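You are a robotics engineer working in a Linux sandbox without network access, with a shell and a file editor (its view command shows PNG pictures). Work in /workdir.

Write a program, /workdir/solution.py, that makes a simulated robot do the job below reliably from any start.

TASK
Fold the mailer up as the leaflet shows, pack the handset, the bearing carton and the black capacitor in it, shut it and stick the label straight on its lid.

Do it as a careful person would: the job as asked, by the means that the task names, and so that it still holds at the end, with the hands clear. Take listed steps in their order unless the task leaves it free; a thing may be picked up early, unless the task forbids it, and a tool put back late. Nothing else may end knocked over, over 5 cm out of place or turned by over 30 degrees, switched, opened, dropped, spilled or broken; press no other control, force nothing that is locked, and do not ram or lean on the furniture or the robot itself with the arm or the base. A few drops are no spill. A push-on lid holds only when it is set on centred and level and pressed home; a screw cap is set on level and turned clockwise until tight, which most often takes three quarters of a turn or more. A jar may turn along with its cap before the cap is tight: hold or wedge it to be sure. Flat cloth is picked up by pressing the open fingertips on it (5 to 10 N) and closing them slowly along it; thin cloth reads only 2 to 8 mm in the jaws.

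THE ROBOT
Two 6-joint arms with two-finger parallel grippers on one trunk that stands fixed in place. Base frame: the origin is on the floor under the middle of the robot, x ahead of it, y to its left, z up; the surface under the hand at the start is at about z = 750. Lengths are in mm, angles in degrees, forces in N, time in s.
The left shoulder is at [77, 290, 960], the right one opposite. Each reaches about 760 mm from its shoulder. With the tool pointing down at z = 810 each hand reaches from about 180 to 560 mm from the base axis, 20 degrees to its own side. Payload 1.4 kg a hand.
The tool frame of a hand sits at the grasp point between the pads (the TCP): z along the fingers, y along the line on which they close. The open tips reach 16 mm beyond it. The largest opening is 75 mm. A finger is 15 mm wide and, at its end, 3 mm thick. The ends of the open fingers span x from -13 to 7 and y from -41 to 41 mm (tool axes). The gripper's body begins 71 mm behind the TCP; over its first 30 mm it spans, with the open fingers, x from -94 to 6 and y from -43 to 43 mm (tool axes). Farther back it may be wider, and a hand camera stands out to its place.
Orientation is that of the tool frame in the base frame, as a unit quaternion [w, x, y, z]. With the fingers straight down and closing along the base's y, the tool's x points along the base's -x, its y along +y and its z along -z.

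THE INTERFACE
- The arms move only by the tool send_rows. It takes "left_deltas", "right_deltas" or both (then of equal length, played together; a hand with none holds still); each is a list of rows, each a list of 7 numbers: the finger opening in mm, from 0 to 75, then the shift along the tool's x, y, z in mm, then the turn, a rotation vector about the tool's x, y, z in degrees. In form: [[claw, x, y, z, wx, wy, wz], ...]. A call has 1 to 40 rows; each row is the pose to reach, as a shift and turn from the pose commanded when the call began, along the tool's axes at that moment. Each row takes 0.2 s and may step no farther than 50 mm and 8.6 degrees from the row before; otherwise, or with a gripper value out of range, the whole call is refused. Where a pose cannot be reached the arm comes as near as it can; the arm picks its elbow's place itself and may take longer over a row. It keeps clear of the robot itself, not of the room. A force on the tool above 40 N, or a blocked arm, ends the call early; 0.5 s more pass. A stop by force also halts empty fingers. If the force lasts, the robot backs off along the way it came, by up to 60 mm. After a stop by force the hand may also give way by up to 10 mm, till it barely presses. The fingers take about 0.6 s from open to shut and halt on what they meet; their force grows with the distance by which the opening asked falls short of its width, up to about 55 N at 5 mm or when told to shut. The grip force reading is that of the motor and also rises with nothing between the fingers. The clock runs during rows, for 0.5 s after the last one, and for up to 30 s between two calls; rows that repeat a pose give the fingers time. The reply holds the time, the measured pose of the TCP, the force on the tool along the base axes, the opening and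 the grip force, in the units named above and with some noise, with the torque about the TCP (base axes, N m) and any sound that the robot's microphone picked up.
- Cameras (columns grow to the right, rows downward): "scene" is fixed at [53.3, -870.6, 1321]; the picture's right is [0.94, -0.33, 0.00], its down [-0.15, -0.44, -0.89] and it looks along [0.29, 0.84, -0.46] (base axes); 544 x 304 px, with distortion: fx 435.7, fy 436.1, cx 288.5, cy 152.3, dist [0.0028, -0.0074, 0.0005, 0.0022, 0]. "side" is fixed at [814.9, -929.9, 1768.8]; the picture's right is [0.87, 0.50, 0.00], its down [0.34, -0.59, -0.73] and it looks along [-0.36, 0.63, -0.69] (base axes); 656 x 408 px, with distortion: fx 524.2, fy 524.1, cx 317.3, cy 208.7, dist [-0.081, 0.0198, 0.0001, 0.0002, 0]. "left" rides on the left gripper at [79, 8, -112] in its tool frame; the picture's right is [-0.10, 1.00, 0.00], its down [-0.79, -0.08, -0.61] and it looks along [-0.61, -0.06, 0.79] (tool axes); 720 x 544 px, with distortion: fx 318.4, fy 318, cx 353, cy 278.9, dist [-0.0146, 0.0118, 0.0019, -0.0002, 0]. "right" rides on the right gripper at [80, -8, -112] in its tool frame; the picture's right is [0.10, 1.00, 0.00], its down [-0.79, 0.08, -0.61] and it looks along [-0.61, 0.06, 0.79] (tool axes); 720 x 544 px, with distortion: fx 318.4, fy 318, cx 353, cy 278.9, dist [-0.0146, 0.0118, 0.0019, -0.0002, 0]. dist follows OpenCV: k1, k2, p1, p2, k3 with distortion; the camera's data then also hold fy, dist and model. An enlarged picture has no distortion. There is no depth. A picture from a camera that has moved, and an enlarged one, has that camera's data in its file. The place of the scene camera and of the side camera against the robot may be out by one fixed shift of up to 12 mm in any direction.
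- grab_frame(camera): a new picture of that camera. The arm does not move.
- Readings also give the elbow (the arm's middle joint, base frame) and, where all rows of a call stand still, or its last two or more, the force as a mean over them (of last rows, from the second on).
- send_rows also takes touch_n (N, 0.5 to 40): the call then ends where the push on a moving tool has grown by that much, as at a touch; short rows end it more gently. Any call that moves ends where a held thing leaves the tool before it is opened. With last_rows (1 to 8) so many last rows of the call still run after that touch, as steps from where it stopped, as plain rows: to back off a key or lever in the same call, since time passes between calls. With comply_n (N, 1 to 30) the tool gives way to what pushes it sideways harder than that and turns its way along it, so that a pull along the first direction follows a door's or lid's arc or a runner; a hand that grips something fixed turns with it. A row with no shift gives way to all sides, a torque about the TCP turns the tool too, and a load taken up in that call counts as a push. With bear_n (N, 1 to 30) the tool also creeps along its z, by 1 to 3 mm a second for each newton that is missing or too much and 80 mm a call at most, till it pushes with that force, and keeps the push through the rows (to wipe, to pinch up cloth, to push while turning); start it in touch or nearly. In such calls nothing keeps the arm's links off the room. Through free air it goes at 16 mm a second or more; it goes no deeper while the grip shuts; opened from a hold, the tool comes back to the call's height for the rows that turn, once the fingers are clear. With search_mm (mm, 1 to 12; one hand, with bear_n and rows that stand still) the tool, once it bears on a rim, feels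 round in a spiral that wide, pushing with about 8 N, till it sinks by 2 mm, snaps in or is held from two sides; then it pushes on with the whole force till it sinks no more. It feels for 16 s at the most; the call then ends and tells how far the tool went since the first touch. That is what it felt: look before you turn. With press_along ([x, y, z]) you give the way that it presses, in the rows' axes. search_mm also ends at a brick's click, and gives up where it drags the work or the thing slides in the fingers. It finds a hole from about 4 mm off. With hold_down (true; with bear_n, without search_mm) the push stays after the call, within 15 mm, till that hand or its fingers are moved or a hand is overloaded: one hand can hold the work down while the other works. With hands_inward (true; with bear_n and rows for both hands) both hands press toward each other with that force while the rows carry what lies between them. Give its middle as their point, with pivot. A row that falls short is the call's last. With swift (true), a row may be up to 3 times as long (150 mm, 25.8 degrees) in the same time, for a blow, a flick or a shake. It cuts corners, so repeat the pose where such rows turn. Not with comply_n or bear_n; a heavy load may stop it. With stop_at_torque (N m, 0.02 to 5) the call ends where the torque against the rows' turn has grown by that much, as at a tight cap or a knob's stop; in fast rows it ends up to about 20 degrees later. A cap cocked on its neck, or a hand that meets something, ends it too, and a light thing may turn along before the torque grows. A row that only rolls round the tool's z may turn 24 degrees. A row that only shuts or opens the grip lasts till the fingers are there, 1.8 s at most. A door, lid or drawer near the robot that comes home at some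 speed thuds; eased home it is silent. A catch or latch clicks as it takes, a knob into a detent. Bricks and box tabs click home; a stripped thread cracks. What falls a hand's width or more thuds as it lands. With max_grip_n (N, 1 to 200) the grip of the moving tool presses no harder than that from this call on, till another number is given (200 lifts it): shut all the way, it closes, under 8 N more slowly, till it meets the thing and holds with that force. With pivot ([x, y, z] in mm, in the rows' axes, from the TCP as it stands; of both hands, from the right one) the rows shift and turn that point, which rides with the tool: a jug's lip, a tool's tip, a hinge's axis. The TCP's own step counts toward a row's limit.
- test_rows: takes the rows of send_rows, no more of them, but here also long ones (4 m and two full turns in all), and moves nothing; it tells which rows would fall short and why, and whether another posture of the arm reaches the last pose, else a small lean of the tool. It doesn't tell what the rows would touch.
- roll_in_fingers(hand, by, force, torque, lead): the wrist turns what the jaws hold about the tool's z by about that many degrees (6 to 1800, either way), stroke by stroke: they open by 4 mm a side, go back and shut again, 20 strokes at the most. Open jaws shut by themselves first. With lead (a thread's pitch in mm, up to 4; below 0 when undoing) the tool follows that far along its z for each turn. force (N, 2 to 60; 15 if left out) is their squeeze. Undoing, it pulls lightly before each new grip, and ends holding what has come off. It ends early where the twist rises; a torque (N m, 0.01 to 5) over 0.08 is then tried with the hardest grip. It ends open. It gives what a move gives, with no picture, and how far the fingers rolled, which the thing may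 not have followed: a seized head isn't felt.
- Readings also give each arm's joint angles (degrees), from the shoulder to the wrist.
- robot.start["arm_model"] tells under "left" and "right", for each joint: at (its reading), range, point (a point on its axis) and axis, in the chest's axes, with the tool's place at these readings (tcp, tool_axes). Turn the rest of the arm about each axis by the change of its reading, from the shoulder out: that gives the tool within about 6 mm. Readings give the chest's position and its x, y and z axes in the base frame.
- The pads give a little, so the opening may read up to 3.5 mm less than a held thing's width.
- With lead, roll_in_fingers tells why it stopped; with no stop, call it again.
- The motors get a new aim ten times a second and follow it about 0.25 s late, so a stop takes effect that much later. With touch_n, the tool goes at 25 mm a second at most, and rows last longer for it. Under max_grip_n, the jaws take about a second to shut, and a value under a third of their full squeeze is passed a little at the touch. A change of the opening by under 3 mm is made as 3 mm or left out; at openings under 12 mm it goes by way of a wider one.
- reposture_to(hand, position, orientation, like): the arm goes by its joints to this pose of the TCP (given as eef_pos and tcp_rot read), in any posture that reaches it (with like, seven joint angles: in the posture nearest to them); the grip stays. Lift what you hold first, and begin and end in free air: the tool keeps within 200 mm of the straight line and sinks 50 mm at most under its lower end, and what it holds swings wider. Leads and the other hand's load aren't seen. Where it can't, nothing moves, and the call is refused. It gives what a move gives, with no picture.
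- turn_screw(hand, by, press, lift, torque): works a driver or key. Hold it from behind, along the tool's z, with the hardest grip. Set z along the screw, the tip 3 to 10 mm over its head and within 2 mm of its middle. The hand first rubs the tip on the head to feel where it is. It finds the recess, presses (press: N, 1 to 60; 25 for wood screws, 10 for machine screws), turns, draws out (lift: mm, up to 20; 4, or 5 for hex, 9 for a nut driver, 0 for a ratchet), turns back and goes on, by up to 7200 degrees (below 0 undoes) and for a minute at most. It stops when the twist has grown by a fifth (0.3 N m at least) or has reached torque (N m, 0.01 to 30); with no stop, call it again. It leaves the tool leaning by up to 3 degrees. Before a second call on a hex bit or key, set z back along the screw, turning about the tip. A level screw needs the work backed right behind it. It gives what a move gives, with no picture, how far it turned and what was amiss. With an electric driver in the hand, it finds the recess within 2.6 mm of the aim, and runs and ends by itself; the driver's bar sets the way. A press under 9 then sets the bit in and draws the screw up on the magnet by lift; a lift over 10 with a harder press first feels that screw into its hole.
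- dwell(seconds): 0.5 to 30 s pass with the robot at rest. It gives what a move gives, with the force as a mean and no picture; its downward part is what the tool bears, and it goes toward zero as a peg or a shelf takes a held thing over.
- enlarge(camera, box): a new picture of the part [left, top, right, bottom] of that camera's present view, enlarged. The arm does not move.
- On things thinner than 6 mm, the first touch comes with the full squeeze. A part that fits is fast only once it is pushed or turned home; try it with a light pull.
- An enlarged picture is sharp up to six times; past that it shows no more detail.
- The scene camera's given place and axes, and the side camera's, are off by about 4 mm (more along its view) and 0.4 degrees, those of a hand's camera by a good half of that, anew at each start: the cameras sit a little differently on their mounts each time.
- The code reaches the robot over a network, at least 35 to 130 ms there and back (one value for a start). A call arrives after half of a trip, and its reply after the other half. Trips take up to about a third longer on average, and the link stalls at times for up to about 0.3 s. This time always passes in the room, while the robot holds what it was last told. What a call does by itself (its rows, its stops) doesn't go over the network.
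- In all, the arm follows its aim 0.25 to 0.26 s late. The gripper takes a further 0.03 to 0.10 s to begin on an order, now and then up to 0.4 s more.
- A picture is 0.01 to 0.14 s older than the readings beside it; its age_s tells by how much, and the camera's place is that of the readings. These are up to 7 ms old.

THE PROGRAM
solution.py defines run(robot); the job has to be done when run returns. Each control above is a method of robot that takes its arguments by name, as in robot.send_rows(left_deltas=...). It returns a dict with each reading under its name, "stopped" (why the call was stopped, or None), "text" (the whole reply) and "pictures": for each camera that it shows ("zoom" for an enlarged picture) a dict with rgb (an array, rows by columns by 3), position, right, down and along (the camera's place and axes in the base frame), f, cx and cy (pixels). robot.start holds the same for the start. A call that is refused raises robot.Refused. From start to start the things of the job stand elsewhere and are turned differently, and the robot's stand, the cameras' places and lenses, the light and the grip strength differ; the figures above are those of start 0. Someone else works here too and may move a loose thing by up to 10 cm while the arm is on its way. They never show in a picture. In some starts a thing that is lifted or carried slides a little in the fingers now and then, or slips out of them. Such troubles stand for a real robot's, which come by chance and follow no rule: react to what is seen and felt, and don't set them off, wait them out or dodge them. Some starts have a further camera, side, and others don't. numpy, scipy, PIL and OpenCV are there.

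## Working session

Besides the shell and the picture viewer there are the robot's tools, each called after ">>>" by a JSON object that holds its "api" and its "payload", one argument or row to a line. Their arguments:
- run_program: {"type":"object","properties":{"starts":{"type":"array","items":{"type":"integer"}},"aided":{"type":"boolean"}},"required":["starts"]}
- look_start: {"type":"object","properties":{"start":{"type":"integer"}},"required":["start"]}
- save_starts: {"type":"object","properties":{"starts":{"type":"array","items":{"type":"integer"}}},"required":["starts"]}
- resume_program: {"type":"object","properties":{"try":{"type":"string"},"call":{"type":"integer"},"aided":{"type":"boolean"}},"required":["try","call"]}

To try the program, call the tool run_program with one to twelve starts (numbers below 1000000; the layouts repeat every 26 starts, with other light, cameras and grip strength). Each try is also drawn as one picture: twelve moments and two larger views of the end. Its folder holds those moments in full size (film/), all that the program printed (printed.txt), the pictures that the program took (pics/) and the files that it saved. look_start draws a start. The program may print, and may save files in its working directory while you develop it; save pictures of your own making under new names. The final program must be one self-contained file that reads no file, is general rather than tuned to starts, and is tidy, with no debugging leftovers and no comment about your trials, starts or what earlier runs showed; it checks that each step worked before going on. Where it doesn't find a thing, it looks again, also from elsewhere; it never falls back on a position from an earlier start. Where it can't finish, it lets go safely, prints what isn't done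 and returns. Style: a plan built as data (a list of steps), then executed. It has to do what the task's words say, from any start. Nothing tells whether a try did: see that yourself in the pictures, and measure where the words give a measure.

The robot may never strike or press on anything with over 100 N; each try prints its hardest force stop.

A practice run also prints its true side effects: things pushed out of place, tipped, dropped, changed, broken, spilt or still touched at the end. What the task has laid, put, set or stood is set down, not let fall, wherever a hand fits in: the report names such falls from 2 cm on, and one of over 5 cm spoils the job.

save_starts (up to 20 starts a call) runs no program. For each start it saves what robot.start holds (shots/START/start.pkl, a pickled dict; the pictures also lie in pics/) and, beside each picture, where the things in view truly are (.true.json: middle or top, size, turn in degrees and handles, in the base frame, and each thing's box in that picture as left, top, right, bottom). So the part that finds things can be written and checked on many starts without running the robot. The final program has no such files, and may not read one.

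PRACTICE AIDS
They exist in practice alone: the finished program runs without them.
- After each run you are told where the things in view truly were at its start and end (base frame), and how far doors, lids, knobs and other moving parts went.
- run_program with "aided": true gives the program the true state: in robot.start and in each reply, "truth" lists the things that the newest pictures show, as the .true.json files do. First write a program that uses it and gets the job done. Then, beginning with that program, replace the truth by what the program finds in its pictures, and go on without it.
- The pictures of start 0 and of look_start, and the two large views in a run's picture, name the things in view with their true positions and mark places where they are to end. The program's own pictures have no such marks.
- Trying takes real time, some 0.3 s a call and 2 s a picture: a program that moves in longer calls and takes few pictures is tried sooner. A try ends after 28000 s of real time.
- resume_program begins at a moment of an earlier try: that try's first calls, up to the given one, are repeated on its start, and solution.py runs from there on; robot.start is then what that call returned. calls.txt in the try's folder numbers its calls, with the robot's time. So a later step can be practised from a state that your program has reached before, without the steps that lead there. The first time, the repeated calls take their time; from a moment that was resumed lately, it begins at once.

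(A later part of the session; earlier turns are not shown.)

>>> {"api": "run_program", "payload": {
  "starts": [300,386,309,371,376,389,379,373],
  "aided": true
}}

```text
start 300: the program ran to its end; ended at 1117 s after 1235 calls; force stops 0; side effects: none; picture: runs/106_start300/film.png
truly, at the start (base frame, mm): mailer middle [437.0, 10.0, 763.0], turned -90.0 degrees; handset middle [478.0, 259.0, 770.0], turned -87.0 degrees; mailer inside top [441.0, 10.0, 764.0], turned -90.0 degrees; bearing carton middle [455.0, 382.0, 770.0], turned 51.0 degrees; black capacitor middle [354.0, 382.0, 771.0], turned 125.0 degrees; label middle [477.0, -310.0, 837.0], turned -90.0 degrees; mailer right front ear middle [352.0, -98.0, 763.0], turned to -0.0 degrees (shut 90.0, open 0.0); mailer front wall middle [350.0, 10.0, 763.0], turned to 0.0 degrees (shut 90.0, open 0.0); mailer left front ear middle [352.0, 118.0, 763.0], turned to -0.0 degrees (shut 90.0, open 0.0); mailer left inner wall middle [437.0, 193.0, 763.0], turned to -0.0 degrees (shut 90.0, open 0.0); mailer left wall top middle [437.0, 160.0, 763.0], turned to -0.0 degrees (shut 90.0, open 0.0); mailer left outer wall middle [437.0, 127.0, 763.0], turned to 0.0 degrees (shut 90.0, open 0.0); mailer right outer wall middle [437.0, -107.0, 763.0], turned to 0.0 degrees (shut 90.0, open 0.0); mailer right wall top middle [437.0, -140.0, 763.0], turned to -0.0 degrees (shut 90.0, open 0.0); mailer right inner wall middle [437.0, -173.0, 763.0], turned to -0.0 degrees (shut 90.0, open 0.0); mailer left back ear middle [522.0, 118.0, 763.0], turned to 0.0 degrees (shut 90.0, open 0.0)
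truly, at the end (base frame, mm): mailer middle [415.0, 2.0, 763.0], turned -90.0 degrees; handset middle [416.0, 4.0, 772.0], turned -90.0 degrees; mailer inside top [419.0, 2.0, 764.0], turned -90.0 degrees; bearing carton middle [414.0, -43.0, 772.0], turned 97.0 degrees; black capacitor middle [414.0, 52.0, 773.0], turned 171.0 degrees; label middle [415.0, -25.0, 824.0], turned -91.0 degrees; label feeder middle [510.0, -310.0, 799.0], turned -90.0 degrees; mailer right wall top middle [415.0, -82.0, 825.0], turned to 88.1 degrees (shut 90.0, open 0.0); mailer left wall top middle [415.0, 85.0, 825.0], turned to 87.7 degrees (shut 90.0, open 0.0); mailer right front ear middle [383.0, -82.0, 793.0], turned to 89.5 degrees (shut 90.0, open 0.0); mailer right outer wall middle [415.0, -84.0, 794.0], turned to 89.6 degrees (shut 90.0, open 0.0); mailer left front ear middle [384.0, 85.0, 793.0], turned to 89.5 degrees (shut 90.0, open 0.0); mailer right inner wall middle [415.0, -79.0, 795.0], turned to 91.5 degrees (shut 90.0, open 0.0); mailer right lid wing middle [415.0, -76.0, 800.0], turned to 90.7 degrees (shut 90.0, open 0.0); mailer left outer wall middle [415.0, 88.0, 794.0], turned to 89.6 degrees (shut 90.0, open 0.0); mailer left inner wall middle [415.0, 82.0, 795.0], turned to 91.7 degrees (shut 90.0, open 0.0)
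truly, parts that move: mailer right front ear turns from 90 (shut) to 0 (open) degrees: -0 at the start, -0.9 to 153.6 on the way, 89.5 at the end; mailer front wall turns from 90 (shut) to 0 (open) degrees: 0 at the start, -7.8 to 144.4 on the way, 89.4 at the end; mailer left front ear turns from 90 (shut) to 0 (open) degrees: -0 at the start, -7.2 to 150.5 on the way, 89.5 at the end; mailer left inner wall turns from 90 (shut) to 0 (open) degrees: -0 at the start, -0 to 107.6 on the way, 91.7 at the end; mailer left wall top turns from 90 (shut) to 0 (open) degrees: -0 at the start, -0 to 102.7 on the way, 87.7 at the end; mailer left outer wall turns from 90 (shut) to 0 (open) degrees: 0 at the start, -0.2 to 90.4 on the way, 89.6 at the end; mailer right outer wall turns from 90 (shut) to 0 (open) degrees: 0 at the start, 0 to 90.4 on the way, 89.6 at the end; mailer right wall top turns from 90 (shut) to 0 (open) degrees: -0 at the start, -0 to 99.6 on the way, 88.1 at the end
Trying to pack the black capacitor: stopped in row 3 (left hand): the held thing left the tool; the commanded pose is now the measured one
The mailer is folded, packed, shut and labelled.

start 386: the program ran to its end; ended at 322 s after 350 calls; force stops 1, the hardest at 41 N; side effects: post box is still touched; post box left dust is still touched; picture: runs/106_start386/film.png
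truly, at the start (base frame, mm): mailer middle [487.0, 10.0, 763.0], turned -90.0 degrees; handset middle [495.0, 398.0, 770.0], turned 19.0 degrees; mailer inside top [491.0, 10.0, 764.0], turned -90.0 degrees; bearing carton middle [465.0, 266.0, 770.0], turned -137.0 degrees; black capacitor middle [544.0, 308.0, 771.0], turned -45.0 degrees; label middle [527.0, -310.0, 837.0], turned -90.0 degrees; label feeder middle [560.0, -310.0, 799.0], turned -90.0 degrees; mailer right inner wall middle [487.0, -173.0, 763.0], turned to -0.0 degrees (shut 90.0, open 0.0); mailer right front ear middle [402.0, -98.0, 763.0], turned to -0.0 degrees (shut 90.0, open 0.0); mailer right wall top middle [487.0, -140.0, 763.0], turned to -0.0 degrees (shut 90.0, open 0.0); mailer right outer wall middle [487.0, -107.0, 763.0], turned to 0.0 degrees (shut 90.0, open 0.0)
truly, at the end (base frame, mm): mailer middle [176.0, 430.0, 819.0], turned -97.0 degrees; handset middle [495.0, 398.0, 770.0], turned 19.0 degrees; mailer inside top [178.0, 427.0, 821.0], turned -97.0 degrees; bearing carton middle [404.0, 292.0, 770.0], turned -180.0 degrees; black capacitor middle [544.0, 308.0, 771.0], turned -45.0 degrees; label middle [527.0, -310.0, 837.0], turned -90.0 degrees; mailer left lid wing middle [320.0, 401.0, 946.0], turned to 33.6 degrees (shut 90.0, open 0.0); mailer left back ear middle [243.0, 440.0, 939.0], turned to 0.0 degrees (shut 90.0, open 0.0); mailer lid middle [312.0, 356.0, 859.0], turned to -50.0 degrees (shut 90.0, open 0.0); mailer tuck flap middle [395.0, 355.0, 853.0], turned to 1.3 degrees (shut 90.0, open 0.0); mailer back wall middle [237.0, 377.0, 851.0], turned to 3.9 degrees (shut 90.0, open 0.0); mailer left outer wall middle [184.0, 497.0, 914.0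], turned to -0.4 degrees (shut 90.0, open 0.0); mailer left wall top middle [187.0, 516.0, 941.0], turned to -0.4 degrees (shut 90.0, open 0.0); mailer left inner wall middle [189.0, 536.0, 968.0], turned to -0.5 degrees (shut 90.0, open 0.0); mailer right lid wing middle [307.0, 298.0, 777.0], turned to 1.7 degrees (shut 90.0, open 0.0); mailer right back ear middle [229.0, 316.0, 762.0], turned to 0.0 degrees (shut 90.0, open 0.0)
truly, parts that move: mailer right inner wall turns from 90 (shut) to 0 (open) degrees: -0 at the start, -0 to 1.3 on the way, 1 at the end; mailer right front ear turns from 90 (shut) to 0 (open) degrees: -0 at the start, -0 to 2.6 on the way, 1.2 at the end; mailer right wall top turns from 90 (shut) to 0 (open) degrees: -0 at the start, -0 to 1.2 on the way, 1.2 at the end; mailer right outer wall turns from 90 (shut) to 0 (open) degrees: 0 at the start, 0 to 4.2 on the way, 0.5 at the end; mailer right back ear turns from 90 (shut) to 0 (open) degrees: 0 at the start, 0 to 0 on the way, 0 at the end; mailer left inner wall turns from 90 (shut) to 0 (open) degrees: -0 at the start, -0.5 to 0.1 on the way, -0.5 at the end; mailer left wall top turns from 90 (shut) to 0 (open) degrees: -0 at the start, -0.4 to -0 on the way, -0.4 at the end; mailer left front ear turns from 90 (shut) to 0 (open) degrees: -0 at the start, -0 to 1 on the way, 1 at the end
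Trying to lift the lid off the board: stopped in row 21 (right hand): the force on the tool passed its limit at 41 N (the readings are from after the 
Trying to lift the lid off the board: the mailer is not where it should be
Trying to lift the lid off the board: the mailer is not where it should be
Trying to lift the lid off the board: the mailer is not where it should be
Trying to lift the lid off the board: the mailer is not where it should be
Not done: lift the lid off the board; fold the back wall up; fold the front wall up; fold the left ears in; roll the left wall over its ears; let the 
   label-lid [ 294.6 -634.8  -22. ] yaw 7 tilt 0

start 309: the program ran to its end; ended at 1119 s after 1238 calls; force stops 0; side effects: none; picture: runs/106_start309/film.png
truly, at the start (base frame, mm): mailer middle [460.0, -66.0, 763.0], turned -25.0 degrees; handset middle [388.0, 289.0, 770.0], turned 39.0 degrees; mailer inside top [462.0, -62.0, 764.0], turned -25.0 degrees; bearing carton middle [275.0, 390.0, 770.0], turned -13.0 degrees; black capacitor middle [477.0, 346.0, 771.0], turned 121.0 degrees; label middle [427.0, -310.0, 837.0], turned -90.0 degrees; label feeder middle [460.0, -310.0, 799.0], turned -90.0 degrees; mailer left lid wing middle [442.0, 135.0, 763.0], turned to 0.0 degrees (shut 90.0, open 0.0); mailer left back ear middle [398.0, 57.0, 763.0], turned to 0.0 degrees (shut 90.0, open 0.0); mailer left inner wall middle [294.0, 11.0, 763.0], turned to -0.0 degrees (shut 90.0, open 0.0); mailer left wall top middle [324.0, -2.0, 763.0], turned to -0.0 degrees (shut 90.0, open 0.0); mailer left outer wall middle [354.0, -16.0, 763.0], turned to 0.0 degrees (shut 90.0, open 0.0); mailer tuck flap middle [568.0, 166.0, 763.0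], turned to -0.0 degrees (shut 90.0, open 0.0); mailer lid middle [533.0, 91.0, 763.0], turned to -0.0 degrees (shut 90.0, open 0.0); mailer front wall middle [423.0, -144.0, 763.0], turned to 0.0 degrees (shut 90.0, open 0.0); packing board middle [469.0, 10.0, 756.0], turned -90.0 degrees
truly, at the end (base frame, mm): mailer middle [430.0, -2.0, 763.0], turned -89.0 degrees; handset middle [434.0, -1.0, 772.0], turned 92.0 degrees; mailer inside top [434.0, -2.0, 764.0], turned -89.0 degrees; bearing carton middle [429.0, -50.0, 772.0], turned -81.0 degrees; black capacitor middle [426.0, 44.0, 773.0], turned 168.0 degrees; label middle [427.0, -25.0, 824.0], turned -89.0 degrees; label feeder middle [460.0, -310.0, 799.0], turned -90.0 degrees; mailer right wall top middle [431.0, -86.0, 825.0], turned to 87.7 degrees (shut 90.0, open 0.0); mailer left wall top middle [428.0, 81.0, 825.0], turned to 88.1 degrees (shut 90.0, open 0.0); mailer right front ear middle [400.0, -86.0, 793.0], turned to 89.5 degrees (shut 90.0, open 0.0); mailer left front ear middle [397.0, 81.0, 793.0], turned to 89.5 degrees (shut 90.0, open 0.0); mailer right outer wall middle [431.0, -88.0, 794.0], turned to 89.6 degrees (shut 90.0, open 0.0); mailer left outer wall middle [428.0, 84.0, 794.0], turned to 89.6 degrees (shut 90.0, open 0.0); mailer right inner wall middle [431.0, -83.0, 795.0], turned to 92.0 degrees (shut 90.0, open 0.0); mailer right lid wing middle [431.0, -80.0, 800.0], turned to 88.7 degrees (shut 90.0, open 0.0); mailer left inner wall middle [428.0, 79.0, 795.0], turned to 91.2 degrees (shut 90.0, open 0.0)
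truly, parts that move: mailer left lid wing turns from 90 (shut) to 0 (open) degrees: 0 at the start, -9 to 156.2 on the way, 90 at the end; mailer left back ear turns from 90 (shut) to 0 (open) degrees: 0 at the start, -17.1 to 145.3 on the way, 89.5 at the end; mailer left inner wall turns from 90 (shut) to 0 (open) degrees: -0 at the start, -0 to 108.2 on the way, 91.2 at the end; mailer left wall top turns from 90 (shut) to 0 (open) degrees: -0 at the start, -0 to 102.3 on the way, 88.1 at the end; mailer left outer wall turns from 90 (shut) to 0 (open) degrees: 0 at the start, -0.4 to 90.4 on the way, 89.6 at the end; mailer tuck flap turns from 90 (shut) to 0 (open) degrees: -0 at the start, -0 to 112 on the way, 88.1 at the end; mailer lid turns from 90 (shut) to 0 (open) degrees: -0 at the start, -5.1 to 91.5 on the way, 91.5 at the end; mailer front wall turns from 90 (shut) to 0 (open) degrees: 0 at the start, -6.6 to 144 on the way, 89.4 at the end
Trying to lift the lid off the board: the mailer is not where it should be
The mailer is folded, packed, shut and labelled.

start 371: the program ran to its end; ended at 1137 s after 1206 calls; force stops 0; side effects: none; picture: runs/106_start371/film.png
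truly, at the start (base frame, mm): mailer middle [324.0, -119.0, 763.0], turned -74.0 degrees; handset middle [429.0, 160.0, 770.0], turned -55.0 degrees; mailer inside top [328.0, -118.0, 764.0], turned -74.0 degrees; bearing carton middle [404.0, 250.0, 770.0], turned -71.0 degrees; black capacitor middle [237.0, 290.0, 771.0], turned 93.0 degrees; label middle [377.0, -410.0, 837.0], turned -90.0 degrees; mailer front wall middle [241.0, -143.0, 763.0], turned to 0.0 degrees (shut 90.0, open 0.0); mailer left inner wall middle [274.0, 57.0, 763.0], turned to -0.0 degrees (shut 90.0, open 0.0); mailer right outer wall middle [356.0, -231.0, 763.0], turned to 0.0 degrees (shut 90.0, open 0.0); mailer right front ear middle [272.0, -246.0, 763.0], turned to -0.0 degrees (shut 90.0, open 0.0); mailer left wall top middle [283.0, 26.0, 763.0], turned to -0.0 degrees (shut 90.0, open 0.0); mailer back wall middle [408.0, -95.0, 763.0], turned to -0.0 degrees (shut 90.0, open 0.0); mailer right wall top middle [366.0, -263.0, 763.0], turned to -0.0 degrees (shut 90.0, open 0.0); mailer right back ear middle [436.0, -199.0, 763.0], turned to 0.0 degrees (shut 90.0, open 0.0); mailer left front ear middle [212.0, -38.0, 763.0], turned to -0.0 degrees (shut 90.0, open 0.0); packing board middle [419.0, -90.0, 756.0], turned -90.0 degrees
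truly, at the end (base frame, mm): mailer middle [436.0, -25.0, 763.0], turned -92.0 degrees; handset middle [436.0, -20.0, 772.0], turned -91.0 degrees; mailer inside top [440.0, -25.0, 764.0], turned -92.0 degrees; bearing carton middle [435.0, -69.0, 772.0], turned 5.0 degrees; black capacitor middle [443.0, 22.0, 773.0], turned -9.0 degrees; label middle [429.0, -46.0, 825.0], turned -92.0 degrees; label feeder middle [410.0, -410.0, 799.0], turned -90.0 degrees; mailer right wall top middle [434.0, -109.0, 825.0], turned to 87.9 degrees (shut 90.0, open 0.0); mailer right front ear middle [402.0, -108.0, 793.0], turned to 89.5 degrees (shut 90.0, open 0.0); mailer right outer wall middle [434.0, -111.0, 794.0], turned to 89.6 degrees (shut 90.0, open 0.0); mailer right inner wall middle [434.0, -106.0, 795.0], turned to 91.8 degrees (shut 90.0, open 0.0); mailer right lid wing middle [434.0, -103.0, 800.0], turned to 89.8 degrees (shut 90.0, open 0.0); mailer left wall top middle [439.0, 59.0, 825.0], turned to 87.9 degrees (shut 90.0, open 0.0); mailer left front ear middle [407.0, 59.0, 793.0], turned to 89.5 degrees (shut 90.0, open 0.0); mailer right back ear middle [464.0, -110.0, 792.0], turned to 89.5 degrees (shut 90.0, open 0.0); mailer left outer wall middle [439.0, 61.0, 794.0], turned to 89.6 degrees (shut 90.0, open 0.0)
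truly, parts that move: mailer front wall turns from 90 (shut) to 0 (open) degrees: 0 at the start, -5.6 to 144.3 on the way, 89.4 at the end; mailer left inner wall turns from 90 (shut) to 0 (open) degrees: -0 at the start, -0 to 108.4 on the way, 91.5 at the end; mailer right outer wall turns from 90 (shut) to 0 (open) degrees: 0 at the start, 0 to 90.4 on the way, 89.6 at the end; mailer right front ear turns from 90 (shut) to 0 (open) degrees: -0 at the start, -0.9 to 152.7 on the way, 89.5 at the end; mailer left wall top turns from 90 (shut) to 0 (open) degrees: -0 at the start, -0 to 102.7 on the way, 87.9 at the end; mailer back wall turns from 90 (shut) to 0 (open) degrees: -0 at the start, -0 to 133 on the way, 90.9 at the end; mailer right wall top turns from 90 (shut) to 0 (open) degrees: -0 at the start, -0 to 100.7 on the way, 87.9 at the end; mailer right back ear turns from 90 (shut) to 0 (open) degrees: 0 at the start, -1.2 to 155.5 on the way, 89.5 at the end
The mailer is folded, packed, shut and labelled.

start 376: the program ran to its end; ended at 1191 s after 1209 calls; force stops 0; side effects: none; picture: runs/106_start376/film.png
truly, at the start (base frame, mm): mailer middle [468.0, -72.0, 763.0], turned -161.0 degrees; handset middle [482.0, 153.0, 770.0], turned 61.0 degrees; mailer inside top [469.0, -76.0, 764.0], turned -161.0 degrees; bearing carton middle [261.0, 174.0, 770.0], turned 91.0 degrees; black capacitor middle [294.0, 61.0, 771.0], turned -172.0 degrees; label middle [427.0, -460.0, 837.0], turned -90.0 degrees; mailer right inner wall middle [295.0, -133.0, 763.0], turned to -0.0 degrees (shut 90.0, open 0.0); mailer right wall top middle [326.0, -122.0, 763.0], turned to -0.0 degrees (shut 90.0, open 0.0); mailer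 right outer wall middle [358.0, -111.0, 763.0], turned to 0.0 degrees (shut 90.0, open 0.0); mailer right front ear middle [338.0, -27.0, 763.0], turned to -0.0 degrees (shut 90.0, open 0.0); mailer right back ear middle [394.0, -188.0, 763.0], turned to 0.0 degrees (shut 90.0, open 0.0); mailer front wall middle [439.0, 10.0, 763.0], turned to 0.0 degrees (shut 90.0, open 0.0); mailer right lid wing middle [431.0, -270.0, 763.0], turned to 0.0 degrees (shut 90.0, open 0.0); packing board middle [469.0, -140.0, 756.0], turned -90.0 degrees; mailer back wall middle [497.0, -154.0, 763.0], turned to -0.0 degrees (shut 90.0, open 0.0); mailer left front ear middle [542.0, 44.0, 763.0], turned to -0.0 degrees (shut 90.0, open 0.0)
truly, at the end (base frame, mm): mailer middle [445.0, -47.0, 763.0], turned -89.0 degrees; handset middle [449.0, -46.0, 772.0], turned 90.0 degrees; mailer inside top [449.0, -47.0, 764.0], turned -89.0 degrees; bearing carton middle [446.0, -97.0, 772.0], turned -172.0 degrees; black capacitor middle [445.0, 0.0, 773.0], turned 172.0 degrees; label middle [440.0, -73.0, 824.0], turned -90.0 degrees; label feeder middle [460.0, -460.0, 799.0], turned -90.0 degrees; mailer right wall top middle [446.0, -130.0, 825.0], turned to 87.9 degrees (shut 90.0, open 0.0); mailer right front ear middle [414.0, -131.0, 793.0], turned to 89.5 degrees (shut 90.0, open 0.0); mailer right outer wall middle [446.0, -133.0, 794.0], turned to 89.6 degrees (shut 90.0, open 0.0); mailer right inner wall middle [446.0, -128.0, 795.0], turned to 91.8 degrees (shut 90.0, open 0.0); mailer right lid wing middle [446.0, -125.0, 800.0], turned to 88.7 degrees (shut 90.0, open 0.0); mailer right back ear middle [477.0, -130.0, 792.0], turned to 89.5 degrees (shut 90.0,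 open 0.0); mailer left wall top middle [444.0, 37.0, 825.0], turned to 87.9 degrees (shut 90.0, open 0.0); mailer left front ear middle [412.0, 36.0, 793.0], turned to 89.5 degrees (shut 90.0, open 0.0); packing board middle [469.0, -140.0, 756.0], turned -90.0 degrees
truly, parts that move: mailer right inner wall turns from 90 (shut) to 0 (open) degrees: -0 at the start, -0 to 107.2 on the way, 91.8 at the end; mailer right wall top turns from 90 (shut) to 0 (open) degrees: -0 at the start, -0 to 101.6 on the way, 87.9 at the end; mailer right outer wall turns from 90 (shut) to 0 (open) degrees: 0 at the start, -0.1 to 90.4 on the way, 89.6 at the end; mailer right front ear turns from 90 (shut) to 0 (open) degrees: -0 at the start, -6.4 to 154.1 on the way, 89.5 at the end; mailer right back ear turns from 90 (shut) to 0 (open) degrees: 0 at the start, -1.3 to 146.7 on the way, 89.5 at the end; mailer front wall turns from 90 (shut) to 0 (open) degrees: 0 at the start, -5.7 to 143.5 on the way, 89.4 at the end; mailer right lid wing turns from 90 (shut) to 0 (open) degrees: 0 at the start, -1.3 to 153.4 on the way, 88.7 at the end; mailer back wall turns from 90 (shut) to 0 (open) degrees: -0 at the start, -0 to 133.3 on the way, 90.7 at the end
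The mailer is folded, packed, shut and labelled.

start 389: the program ran to its end; ended at 1056 s after 1188 calls; force stops 0; side effects: none; picture: runs/106_start389/film.png
truly, at the start (base frame, mm): mailer middle [437.0, 10.0, 763.0], turned -90.0 degrees; handset middle [527.0, 304.0, 770.0], turned -57.0 degrees; mailer inside top [441.0, 10.0, 764.0], turned -90.0 degrees; bearing carton middle [377.0, 380.0, 770.0], turned 77.0 degrees; black capacitor middle [337.0, 230.0, 771.0], turned -14.0 degrees; label middle [477.0, -310.0, 837.0], turned -90.0 degrees; mailer front wall middle [350.0, 10.0, 763.0], turned to 0.0 degrees (shut 90.0, open 0.0); mailer right front ear middle [352.0, -98.0, 763.0], turned to -0.0 degrees (shut 90.0, open 0.0); mailer left front ear middle [352.0, 118.0, 763.0], turned to -0.0 degrees (shut 90.0, open 0.0); mailer right outer wall middle [437.0, -107.0, 763.0], turned to 0.0 degrees (shut 90.0, open 0.0); mailer right wall top middle [437.0, -140.0, 763.0], turned to -0.0 degrees (shut 90.0, open 0.0); mailer right inner wall middle [437.0, -173.0, 763.0], turned to -0.0 degrees (shut 90.0, open 0.0); mailer left outer wall middle [437.0, 127.0, 763.0], turned to 0.0 degrees (shut 90.0, open 0.0); mailer left wall top middle [437.0, 160.0, 763.0], turned to -0.0 degrees (shut 90.0, open 0.0); mailer back wall middle [524.0, 10.0, 763.0], turned to -0.0 degrees (shut 90.0, open 0.0); packing board middle [519.0, 10.0, 756.0], turned -90.0 degrees
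truly, at the end (base frame, mm): mailer middle [427.0, 0.0, 763.0], turned -90.0 degrees; handset middle [427.0, 2.0, 772.0], turned -91.0 degrees; mailer inside top [431.0, 0.0, 764.0], turned -90.0 degrees; bearing carton middle [424.0, -48.0, 772.0], turned 96.0 degrees; black capacitor middle [435.0, 48.0, 773.0], turned -7.0 degrees; label middle [422.0, -21.0, 824.0], turned -91.0 degrees; label feeder middle [511.0, -310.0, 799.0], turned -90.0 degrees; mailer left wall top middle [427.0, 84.0, 825.0], turned to 87.8 degrees (shut 90.0, open 0.0); mailer right wall top middle [426.0, -84.0, 825.0], turned to 87.1 degrees (shut 90.0, open 0.0); mailer left front ear middle [396.0, 84.0, 793.0], turned to 89.5 degrees (shut 90.0, open 0.0); mailer right front ear middle [395.0, -84.0, 793.0], turned to 89.5 degrees (shut 90.0, open 0.0); mailer left outer wall middle [427.0, 86.0, 794.0], turned to 89.6 degrees (shut 90.0, open 0.0); mailer right outer wall middle [426.0, -86.0, 794.0], turned to 89.6 degrees (shut 90.0, open 0.0); mailer left inner wall middle [427.0, 81.0, 795.0], turned to 91.6 degrees (shut 90.0, open 0.0); mailer left lid wing middle [427.0, 78.0, 800.0], turned to 89.1 degrees (shut 90.0, open 0.0); mailer right inner wall middle [426.0, -81.0, 795.0], turned to 92.5 degrees (shut 90.0, open 0.0)
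truly, parts that move: mailer front wall turns from 90 (shut) to 0 (open) degrees: 0 at the start, -6.4 to 143.5 on the way, 89.4 at the end; mailer right front ear turns from 90 (shut) to 0 (open) degrees: -0 at the start, -0.9 to 149.5 on the way, 89.5 at the end; mailer left front ear turns from 90 (shut) to 0 (open) degrees: -0 at the start, -6.4 to 155 on the way, 89.5 at the end; mailer right outer wall turns from 90 (shut) to 0 (open) degrees: 0 at the start, 0 to 90.4 on the way, 89.6 at the end; mailer right wall top turns from 90 (shut) to 0 (open) degrees: -0 at the start, -0 to 100.9 on the way, 87.1 at the end; mailer right inner wall turns from 90 (shut) to 0 (open) degrees: -0 at the start, -0 to 97.2 on the way, 92.5 at the end; mailer left outer wall turns from 90 (shut) to 0 (open) degrees: 0 at the start, -0.2 to 90.4 on the way, 89.6 at the end; mailer left wall top turns from 90 (shut) to 0 (open) degrees: -0 at the start, -0 to 102.1 on the way, 87.8 at the end
Trying to pack the handset: stopped in row 10 (left hand): the held thing left the tool; the commanded pose is now the measured one
The mailer is folded, packed, shut and labelled.

start 379: the program ran to its end; ended at 1065 s after 1190 calls; force stops 0; side effects: none; picture: runs/106_start379/film.png
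truly, at the start (base frame, mm): mailer middle [387.0, -40.0, 763.0], turned -90.0 degrees; handset middle [304.0, 232.0, 770.0], turned 106.0 degrees; mailer inside top [391.0, -40.0, 764.0], turned -90.0 degrees; bearing carton middle [451.0, 298.0, 770.0], turned -87.0 degrees; black capacitor middle [283.0, 326.0, 771.0], turned 129.0 degrees; label middle [427.0, -360.0, 837.0], turned -90.0 degrees; mailer right front ear middle [302.0, -148.0, 763.0], turned to -0.0 degrees (shut 90.0, open 0.0); mailer front wall middle [300.0, -40.0, 763.0], turned to 0.0 degrees (shut 90.0, open 0.0); mailer right outer wall middle [387.0, -157.0, 763.0], turned to 0.0 degrees (shut 90.0, open 0.0); mailer left inner wall middle [387.0, 143.0, 763.0], turned to -0.0 degrees (shut 90.0, open 0.0); mailer left front ear middle [302.0, 68.0, 763.0], turned to -0.0 degrees (shut 90.0, open 0.0); mailer left wall top middle [387.0, 110.0, 763.0], turned to -0.0 degrees (shut 90.0, open 0.0); mailer right wall top middle [387.0, -190.0, 763.0], turned to -0.0 degrees (shut 90.0, open 0.0); mailer left outer wall middle [387.0, 77.0, 763.0], turned to 0.0 degrees (shut 90.0, open 0.0); mailer right inner wall middle [387.0, -223.0, 763.0], turned to -0.0 degrees (shut 90.0, open 0.0); mailer right back ear middle [472.0, -148.0, 763.0], turned to 0.0 degrees (shut 90.0, open 0.0)
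truly, at the end (base frame, mm): mailer middle [431.0, 27.0, 763.0], turned -92.0 degrees; handset middle [435.0, 30.0, 772.0], turned 87.0 degrees; mailer inside top [435.0, 27.0, 764.0], turned -92.0 degrees; bearing carton middle [434.0, -18.0, 772.0], turned -84.0 degrees; black capacitor middle [431.0, 71.0, 773.0], turned 171.0 degrees; label middle [430.0, -1.0, 824.0], turned -92.0 degrees; label feeder middle [460.0, -360.0, 799.0], turned -90.0 degrees; mailer left wall top middle [434.0, 111.0, 825.0], turned to 87.3 degrees (shut 90.0, open 0.0); mailer left front ear middle [402.0, 112.0, 793.0], turned to 89.5 degrees (shut 90.0, open 0.0); mailer left outer wall middle [434.0, 113.0, 794.0], turned to 89.6 degrees (shut 90.0, open 0.0); mailer left inner wall middle [434.0, 108.0, 795.0], turned to 92.0 degrees (shut 90.0, open 0.0); mailer left lid wing middle [434.0, 104.0, 800.0], turned to 90.8 degrees (shut 90.0, open 0.0); mailer left back ear middle [465.0, 110.0, 792.0], turned to 89.5 degrees (shut 90.0, open 0.0); mailer right wall top middle [428.0, -56.0, 825.0], turned to 87.9 degrees (shut 90.0, open 0.0); mailer right front ear middle [396.0, -55.0, 793.0], turned to 89.5 degrees (shut 90.0, open 0.0); mailer right outer wall middle [428.0, -59.0, 794.0], turned to 89.6 degrees (shut 90.0, open 0.0)
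truly, parts that move: mailer right front ear turns from 90 (shut) to 0 (open) degrees: -0 at the start, -0.9 to 154.9 on the way, 89.5 at the end; mailer front wall turns from 90 (shut) to 0 (open) degrees: 0 at the start, -5.3 to 144 on the way, 89.4 at the end; mailer right outer wall turns from 90 (shut) to 0 (open) degrees: 0 at the start, 0 to 90.4 on the way, 89.6 at the end; mailer left inner wall turns from 90 (shut) to 0 (open) degrees: -0 at the start, -0 to 107.4 on the way, 92 at the end; mailer left front ear turns from 90 (shut) to 0 (open) degrees: -0 at the start, -6.8 to 156.5 on the way, 89.5 at the end; mailer left wall top turns from 90 (shut) to 0 (open) degrees: -0 at the start, -0 to 102.4 on the way, 87.3 at the end; mailer right wall top turns from 90 (shut) to 0 (open) degrees: -0 at the start, -0 to 100.7 on the way, 87.9 at the end; mailer left outer wall turns from 90 (shut) to 0 (open) degrees: 0 at the start, -0.2 to 90.4 on the way, 89.6 at the end
The mailer is folded, packed, shut and labelled.

start 373: the program ran to its end; ended at 1066 s after 1135 calls; force stops 0; side effects: none; picture: runs/106_start373/film.png
truly, at the start (base frame, mm): mailer middle [487.0, 10.0, 763.0], turned -90.0 degrees; handset middle [569.0, 306.0, 770.0], turned -87.0 degrees; mailer inside top [491.0, 10.0, 764.0], turned -90.0 degrees; bearing carton middle [369.0, 386.0, 770.0], turned 125.0 degrees; black capacitor middle [472.0, 387.0, 771.0], turned -39.0 degrees; label middle [527.0, -310.0, 837.0], turned -90.0 degrees; mailer left front ear middle [402.0, 118.0, 763.0], turned to -0.0 degrees (shut 90.0, open 0.0); mailer left inner wall middle [487.0, 193.0, 763.0], turned to -0.0 degrees (shut 90.0, open 0.0); mailer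 left wall top middle [487.0, 160.0, 763.0], turned to -0.0 degrees (shut 90.0, open 0.0); mailer left outer wall middle [487.0, 127.0, 763.0], turned to 0.0 degrees (shut 90.0, open 0.0); mailer front wall middle [400.0, 10.0, 763.0], turned to 0.0 degrees (shut 90.0, open 0.0); label feeder middle [560.0, -310.0, 799.0], turned -90.0 degrees; mailer left back ear middle [572.0, 118.0, 763.0], turned to 0.0 degrees (shut 90.0, open 0.0); mailer right inner wall middle [487.0, -173.0, 763.0], turned to -0.0 degrees (shut 90.0, open 0.0); mailer right front ear middle [402.0, -98.0, 763.0], turned to -0.0 degrees (shut 90.0, open 0.0); mailer right wall top middle [487.0, -140.0, 763.0], turned to -0.0 degrees (shut 90.0, open 0.0)
truly, at the end (base frame, mm): mailer middle [421.0, 2.0, 763.0], turned -91.0 degrees; handset middle [419.0, 5.0, 772.0], turned -91.0 degrees; mailer inside top [425.0, 2.0, 764.0], turned -91.0 degrees; bearing carton middle [417.0, -47.0, 772.0], turned -176.0 degrees; black capacitor middle [421.0, 49.0, 773.0], turned -7.0 degrees; label middle [419.0, -24.0, 824.0], turned -92.0 degrees; label feeder middle [560.0, -310.0, 799.0], turned -90.0 degrees; mailer left wall top middle [422.0, 86.0, 825.0], turned to 87.7 degrees (shut 90.0, open 0.0); mailer right wall top middle [419.0, -81.0, 825.0], turned to 87.4 degrees (shut 90.0, open 0.0); mailer left front ear middle [391.0, 87.0, 793.0], turned to 89.5 degrees (shut 90.0, open 0.0); mailer left outer wall middle [422.0, 88.0, 794.0], turned to 89.6 degrees (shut 90.0, open 0.0); mailer right front ear middle [388.0, -81.0, 793.0], turned to 89.5 degrees (shut 90.0, open 0.0); mailer right outer wall middle [419.0, -84.0, 794.0], turned to 89.6 degrees (shut 90.0, open 0.0); mailer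 left inner wall middle [422.0, 83.0, 795.0], turned to 91.6 degrees (shut 90.0, open 0.0); mailer left lid wing middle [422.0, 79.0, 800.0], turned to 91.5 degrees (shut 90.0, open 0.0); mailer right inner wall middle [419.0, -79.0, 795.0], turned to 92.2 degrees (shut 90.0, open 0.0)
truly, parts that move: mailer left front ear turns from 90 (shut) to 0 (open) degrees: -0 at the start, -6.6 to 154.8 on the way, 89.5 at the end; mailer left inner wall turns from 90 (shut) to 0 (open) degrees: -0 at the start, -0 to 106.6 on the way, 91.6 at the end; mailer left wall top turns from 90 (shut) to 0 (open) degrees: -0 at the start, -0 to 102.2 on the way, 87.7 at the end; mailer left outer wall turns from 90 (shut) to 0 (open) degrees: 0 at the start, -0.2 to 90.4 on the way, 89.6 at the end; mailer front wall turns from 90 (shut) to 0 (open) degrees: 0 at the start, -6 to 143.8 on the way, 89.4 at the end; mailer left back ear turns from 90 (shut) to 0 (open) degrees: 0 at the start, -13.5 to 149.3 on the way, 89.5 at the end; mailer right inner wall turns from 90 (shut) to 0 (open) degrees: -0 at the start, -0 to 107.2 on the way, 92.2 at the end; mailer right front ear turns from 90 (shut) to 0 (open) degrees: -0 at the start, -1 to 151.1 on the way, 89.5 at the end
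The mailer is folded, packed, shut and labelled.
```

```bash
cd /workdir; ls runs | tail -12; wc -l sol/*.py; grep -n "FAILED" runs/106_start386/detail.txt; head -60 runs/106_start386/detail.txt
```

```text
102_start386
103_start300
104_start300
105_start300
106_start300
106_start309
106_start371
106_start373
106_start376
106_start379
106_start386
106_start389
   155 sol/10_geometry.py
   216 sol/20_arm.py
   120 sol/30_mailer.py
   354 sol/40_vision.py
   389 sol/50_cell.py
   157 sol/60_survey.py
   277 sol/70_skills.py
   593 sol/80_fold.py
   186 sol/82_pack.py
   155 sol/84_shut.py
   133 sol/86_label.py
   121 sol/90_plan.py
  2856 total
28:FAILED Trouble('stopped in row 21 (right hand): the force on the tool passed its limit at 41 N (the readings are from after the stop); the commanded pose is now the measured one') ['bend_front_wall:1900', 'glide:1121', 'drive:1100']
36:RECOVERY FAILED Trouble('the mailer is not to be seen') ['recover:2843']
42:FAILED Trouble('the mailer is not where it should be') ['tip_blank:1851', 'come_down:1472', 'approach:1186', 'look:1241']
49:RECOVERY FAILED Trouble('the mailer is not to be seen') ['recover:2843']
55:FAILED Trouble('the mailer is not where it should be') ['tip_blank:1851', 'come_down:1472', 'approach:1186', 'look:1241']
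62:RECOVERY FAILED Trouble('the mailer is not to be seen') ['recover:2843']
68:FAILED Trouble('the mailer is not where it should be') ['tip_blank:1851', 'come_down:1472', 'approach:1186', 'look:1241']
75:RECOVERY FAILED Trouble('the mailer is not to be seen') ['recover:2843']
81:FAILED Trouble('the mailer is not where it should be') ['tip_blank:1851', 'come_down:1472', 'approach:1186', 'look:1241']
88:RECOVERY FAILED Trouble('the mailer is not to be seen') ['recover:2843']
== 0 find_mailer  (call 0)
== 1 calibrate_arms  (call 0)
   [51 t56 real 75 cpu 4] M [489.4  10.7 762.8] yaw -0.0 (true [489.4  10.7 763. ] -0 tilt 0) 
== 2 survey  (call 51)
   [67 t73 real 23 cpu 4] M [489.4  10.7 762.8] yaw -0.0 (true [489.4  10.7 763. ] -0 tilt 0) 
== 3 clear_space  (call 67)
   [88 t89 gripped] M [489.4  10.7 762.8] yaw -0.0 (true [489.4  10.7 763. ] -0 tilt 0) 
   [88 ] l tip(m) [-22.4 257.2   3.5] miss [ 1.2 -0.8  1.7] F [-1.1  0.2  0.8] w 43.8
   MOVED 90 bearing carton [464. 266. 771.] -> [465. 266. 801.] yaw -138.0 tilt 0
   MOVED 92 bearing carton [465. 266. 801.] -> [405. 290. 803.] yaw 179.0 tilt 1
   MOVED 100 bearing carton [406. 292. 796.] -> [405. 292. 771.] yaw -180.0 tilt 1
   [101 t98 set down] M [489.4  10.7 762.8] yaw -0.0 (true [489.4  10.7 763. ] -0 tilt 0) 
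   [101 ] l tip(m) [-80.1 284.6   3. ] miss [ 0.4 -0.3 -0.8] F [ 0.1 -0.6  2.8] w 43.8
   [108 t104 real 47 cpu 2] M [489.4  10.7 762.8] yaw -0.0 (true [489.4  10.7 763. ] -0 tilt 0) 
== 4 slide_to_edge  (call 108)
   MOVED 128 mailer [487.  10. 763.] -> [451.  11. 763.] yaw -100.0 tilt 0
   [142 t135 real 69 cpu 3] M [447.2  10.8 762.8] yaw -11.5 (true [448.4  12.7 763. ] -11 tilt 0) 
== 5 clear_space  (call 142)
== 6 tip_blank  (call 142)
   MOVED 156 mailer [446.  12. 763.] -> [438.  12. 798.] yaw -100.0 tilt 20
   [162 t155 real 27 cpu 2] M [441.6   9.4 789.9] yaw -11.9 (true [441.4  12.7 795. ] -10 tilt 18) front 0/-5
== 7 take_wing  (call 162)
   [172 t168 real 22 cpu 0] M [441.6   9.4 789.9] yaw -11.9 (true [443.4  12.7 789. ] -10 tilt 14) LW 27/25 RFE 0/3
== 8 bend_front_wall  (call 172)
   MOVED 174 mailer [441.  12. 789.] -> [414.  16. 770.] yaw -101.0 tilt 4
   MOVED 183 mailer [413.  16. 764.] -> [414.  23. 808.] yaw -101.0 tilt 47
   TEXT 183 stopped in row 21 (right hand): the force on the tool passed its limit at 41 N (the readings are from after the stop); the commanded pose is now the measured one 
FAILED Trouble('stopped in row 21 (right hand): the force on the tool passed its limit at 41 N (the readings are from after the stop); the commanded pose is now the measured one') ['bend_front_wall:1900', 'glide:1121', 'drive:1100']
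   [183 ] l tip(m) [123.4 102.5 151.6] miss [0. 0. 0.] F [-0.8  0.4 -0.9] w 1.4
   [183 ] r tip(m) [-69.9  57.8  15.1] miss [0. 0. 0.] F [-1.5 -0.3  1.4] w 0.0
   [186 t185 fail] M [443.7  10.1 778.2] yaw -11.3 (true [416.4  23.7 808. ] -11 tilt 47) front 16/38 back 0/6 LW 27/25
Trying to lift the lid off the board: stopped in row 21 (right hand): the force on the tool passed its limit at 41 N (the readings are from after the stop); the commanded pose is now the measured one
   MOVED 198 mailer [413.  22. 811.] -> [352.  82. 817.] yaw -91.0 tilt 60
   MOVED 200 mailer [352.  82. 817.] -> [301.  66. 878.] yaw -91.0 tilt 25
   MOVED 205 mailer [301.  66. 878.] -> [286. 117. 888.] yaw -100.0 tilt 46
RECOVERY FAILED Trouble('the mailer is not to be seen') ['recover:2843']
   [210 t203 recovered] M [443.7  10.1 762.8] yaw -11.3 (true [288.5 117.8 888. ] -10 tilt 46) front 16/? lid 0/-81 LW 27/5
== 4 slide_to_edge  (call 210)
== 5 clear_space  (call 210)
== 6 tip_blank  (call 210)
   MOVED 214 mailer [286. 117. 889.] -> [389. 213. 802.] yaw -138.0 tilt 40
FAILED Trouble('the mailer is not where it should be') ['tip_blank:1851', 'come_down:1472', 'approach:1186', 'look:1241']
   [218 ] l tip(m) [ 51.8 113.7 170.9] miss [6.7 0.5 6.8] F [-0.3  0.1 -1.6] w 1.4
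   [218 ] r tip(m) [-105.9  -80.1   28.8] miss [1.7 7.9 5.5] F [-1.1 -1.7  0.9] w 0.0
   [221 t217 fail] M [443.7  10.1 762.8] yaw -11.3 (true [392.5 212.8 803. ] -48 tilt 40) front 16/? back 0/6 lid 0/-12 LW 27/53
Trying to lift the lid off the board: the mailer is not where it should be
   MOVED 233 mailer [387. 211. 801.] -> [296. 192. 787.] yaw -122.0 tilt 57
   MOVED 240 mailer [296. 192. 787.] -> [301. 194. 825.] yaw -115.0 tilt 59
RECOVERY FAILED Trouble('the mailer is not to be seen') ['recover:2843']
   [243 t231 recovered] M [443.7  10.1 762.8] yaw -11.3 (true [303.5 194.8 825. ] -25 tilt 59) front 16/? back 0/4 lid 0/-46 LW 27/19
== 4 slide_to_edge  (call 243)
== 5 clear_space  (call 243)
== 6 tip_blank  (call 243)
   MOVED 247 mailer [302. 194. 825.] -> [392. 212. 805.] yaw -138.0 tilt 41
FAILED Trouble('the mailer is not where it should be') ['tip_blank:1851', 'come_down:1472', 'approach:1186', 'look:1241']
   [251 ] l tip(m) [ 53.4 112.7 174.3] miss [5.3 1.8 3.4] F [ 0.   0.2 -0.2] w 1.4
   [251 ] r tip(m) [-106.5  -80.3   30.6] miss [2.2 8.  3.7] F [0.3 0.6 0.8] w 0.0
   [254 t244 fail] M [443.7  10.1 762.8] yaw -11.3 (true [394.5 212.8 805. ] -48 tilt 40) front 16/? back 0/5 lid 0/-11 LW 27/54
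Trying to lift the lid off the board: the mailer is not where it should be
   MOVED 266 mailer [388. 212. 802.] -> [294. 192. 788.] yaw -122.0 tilt 56
```

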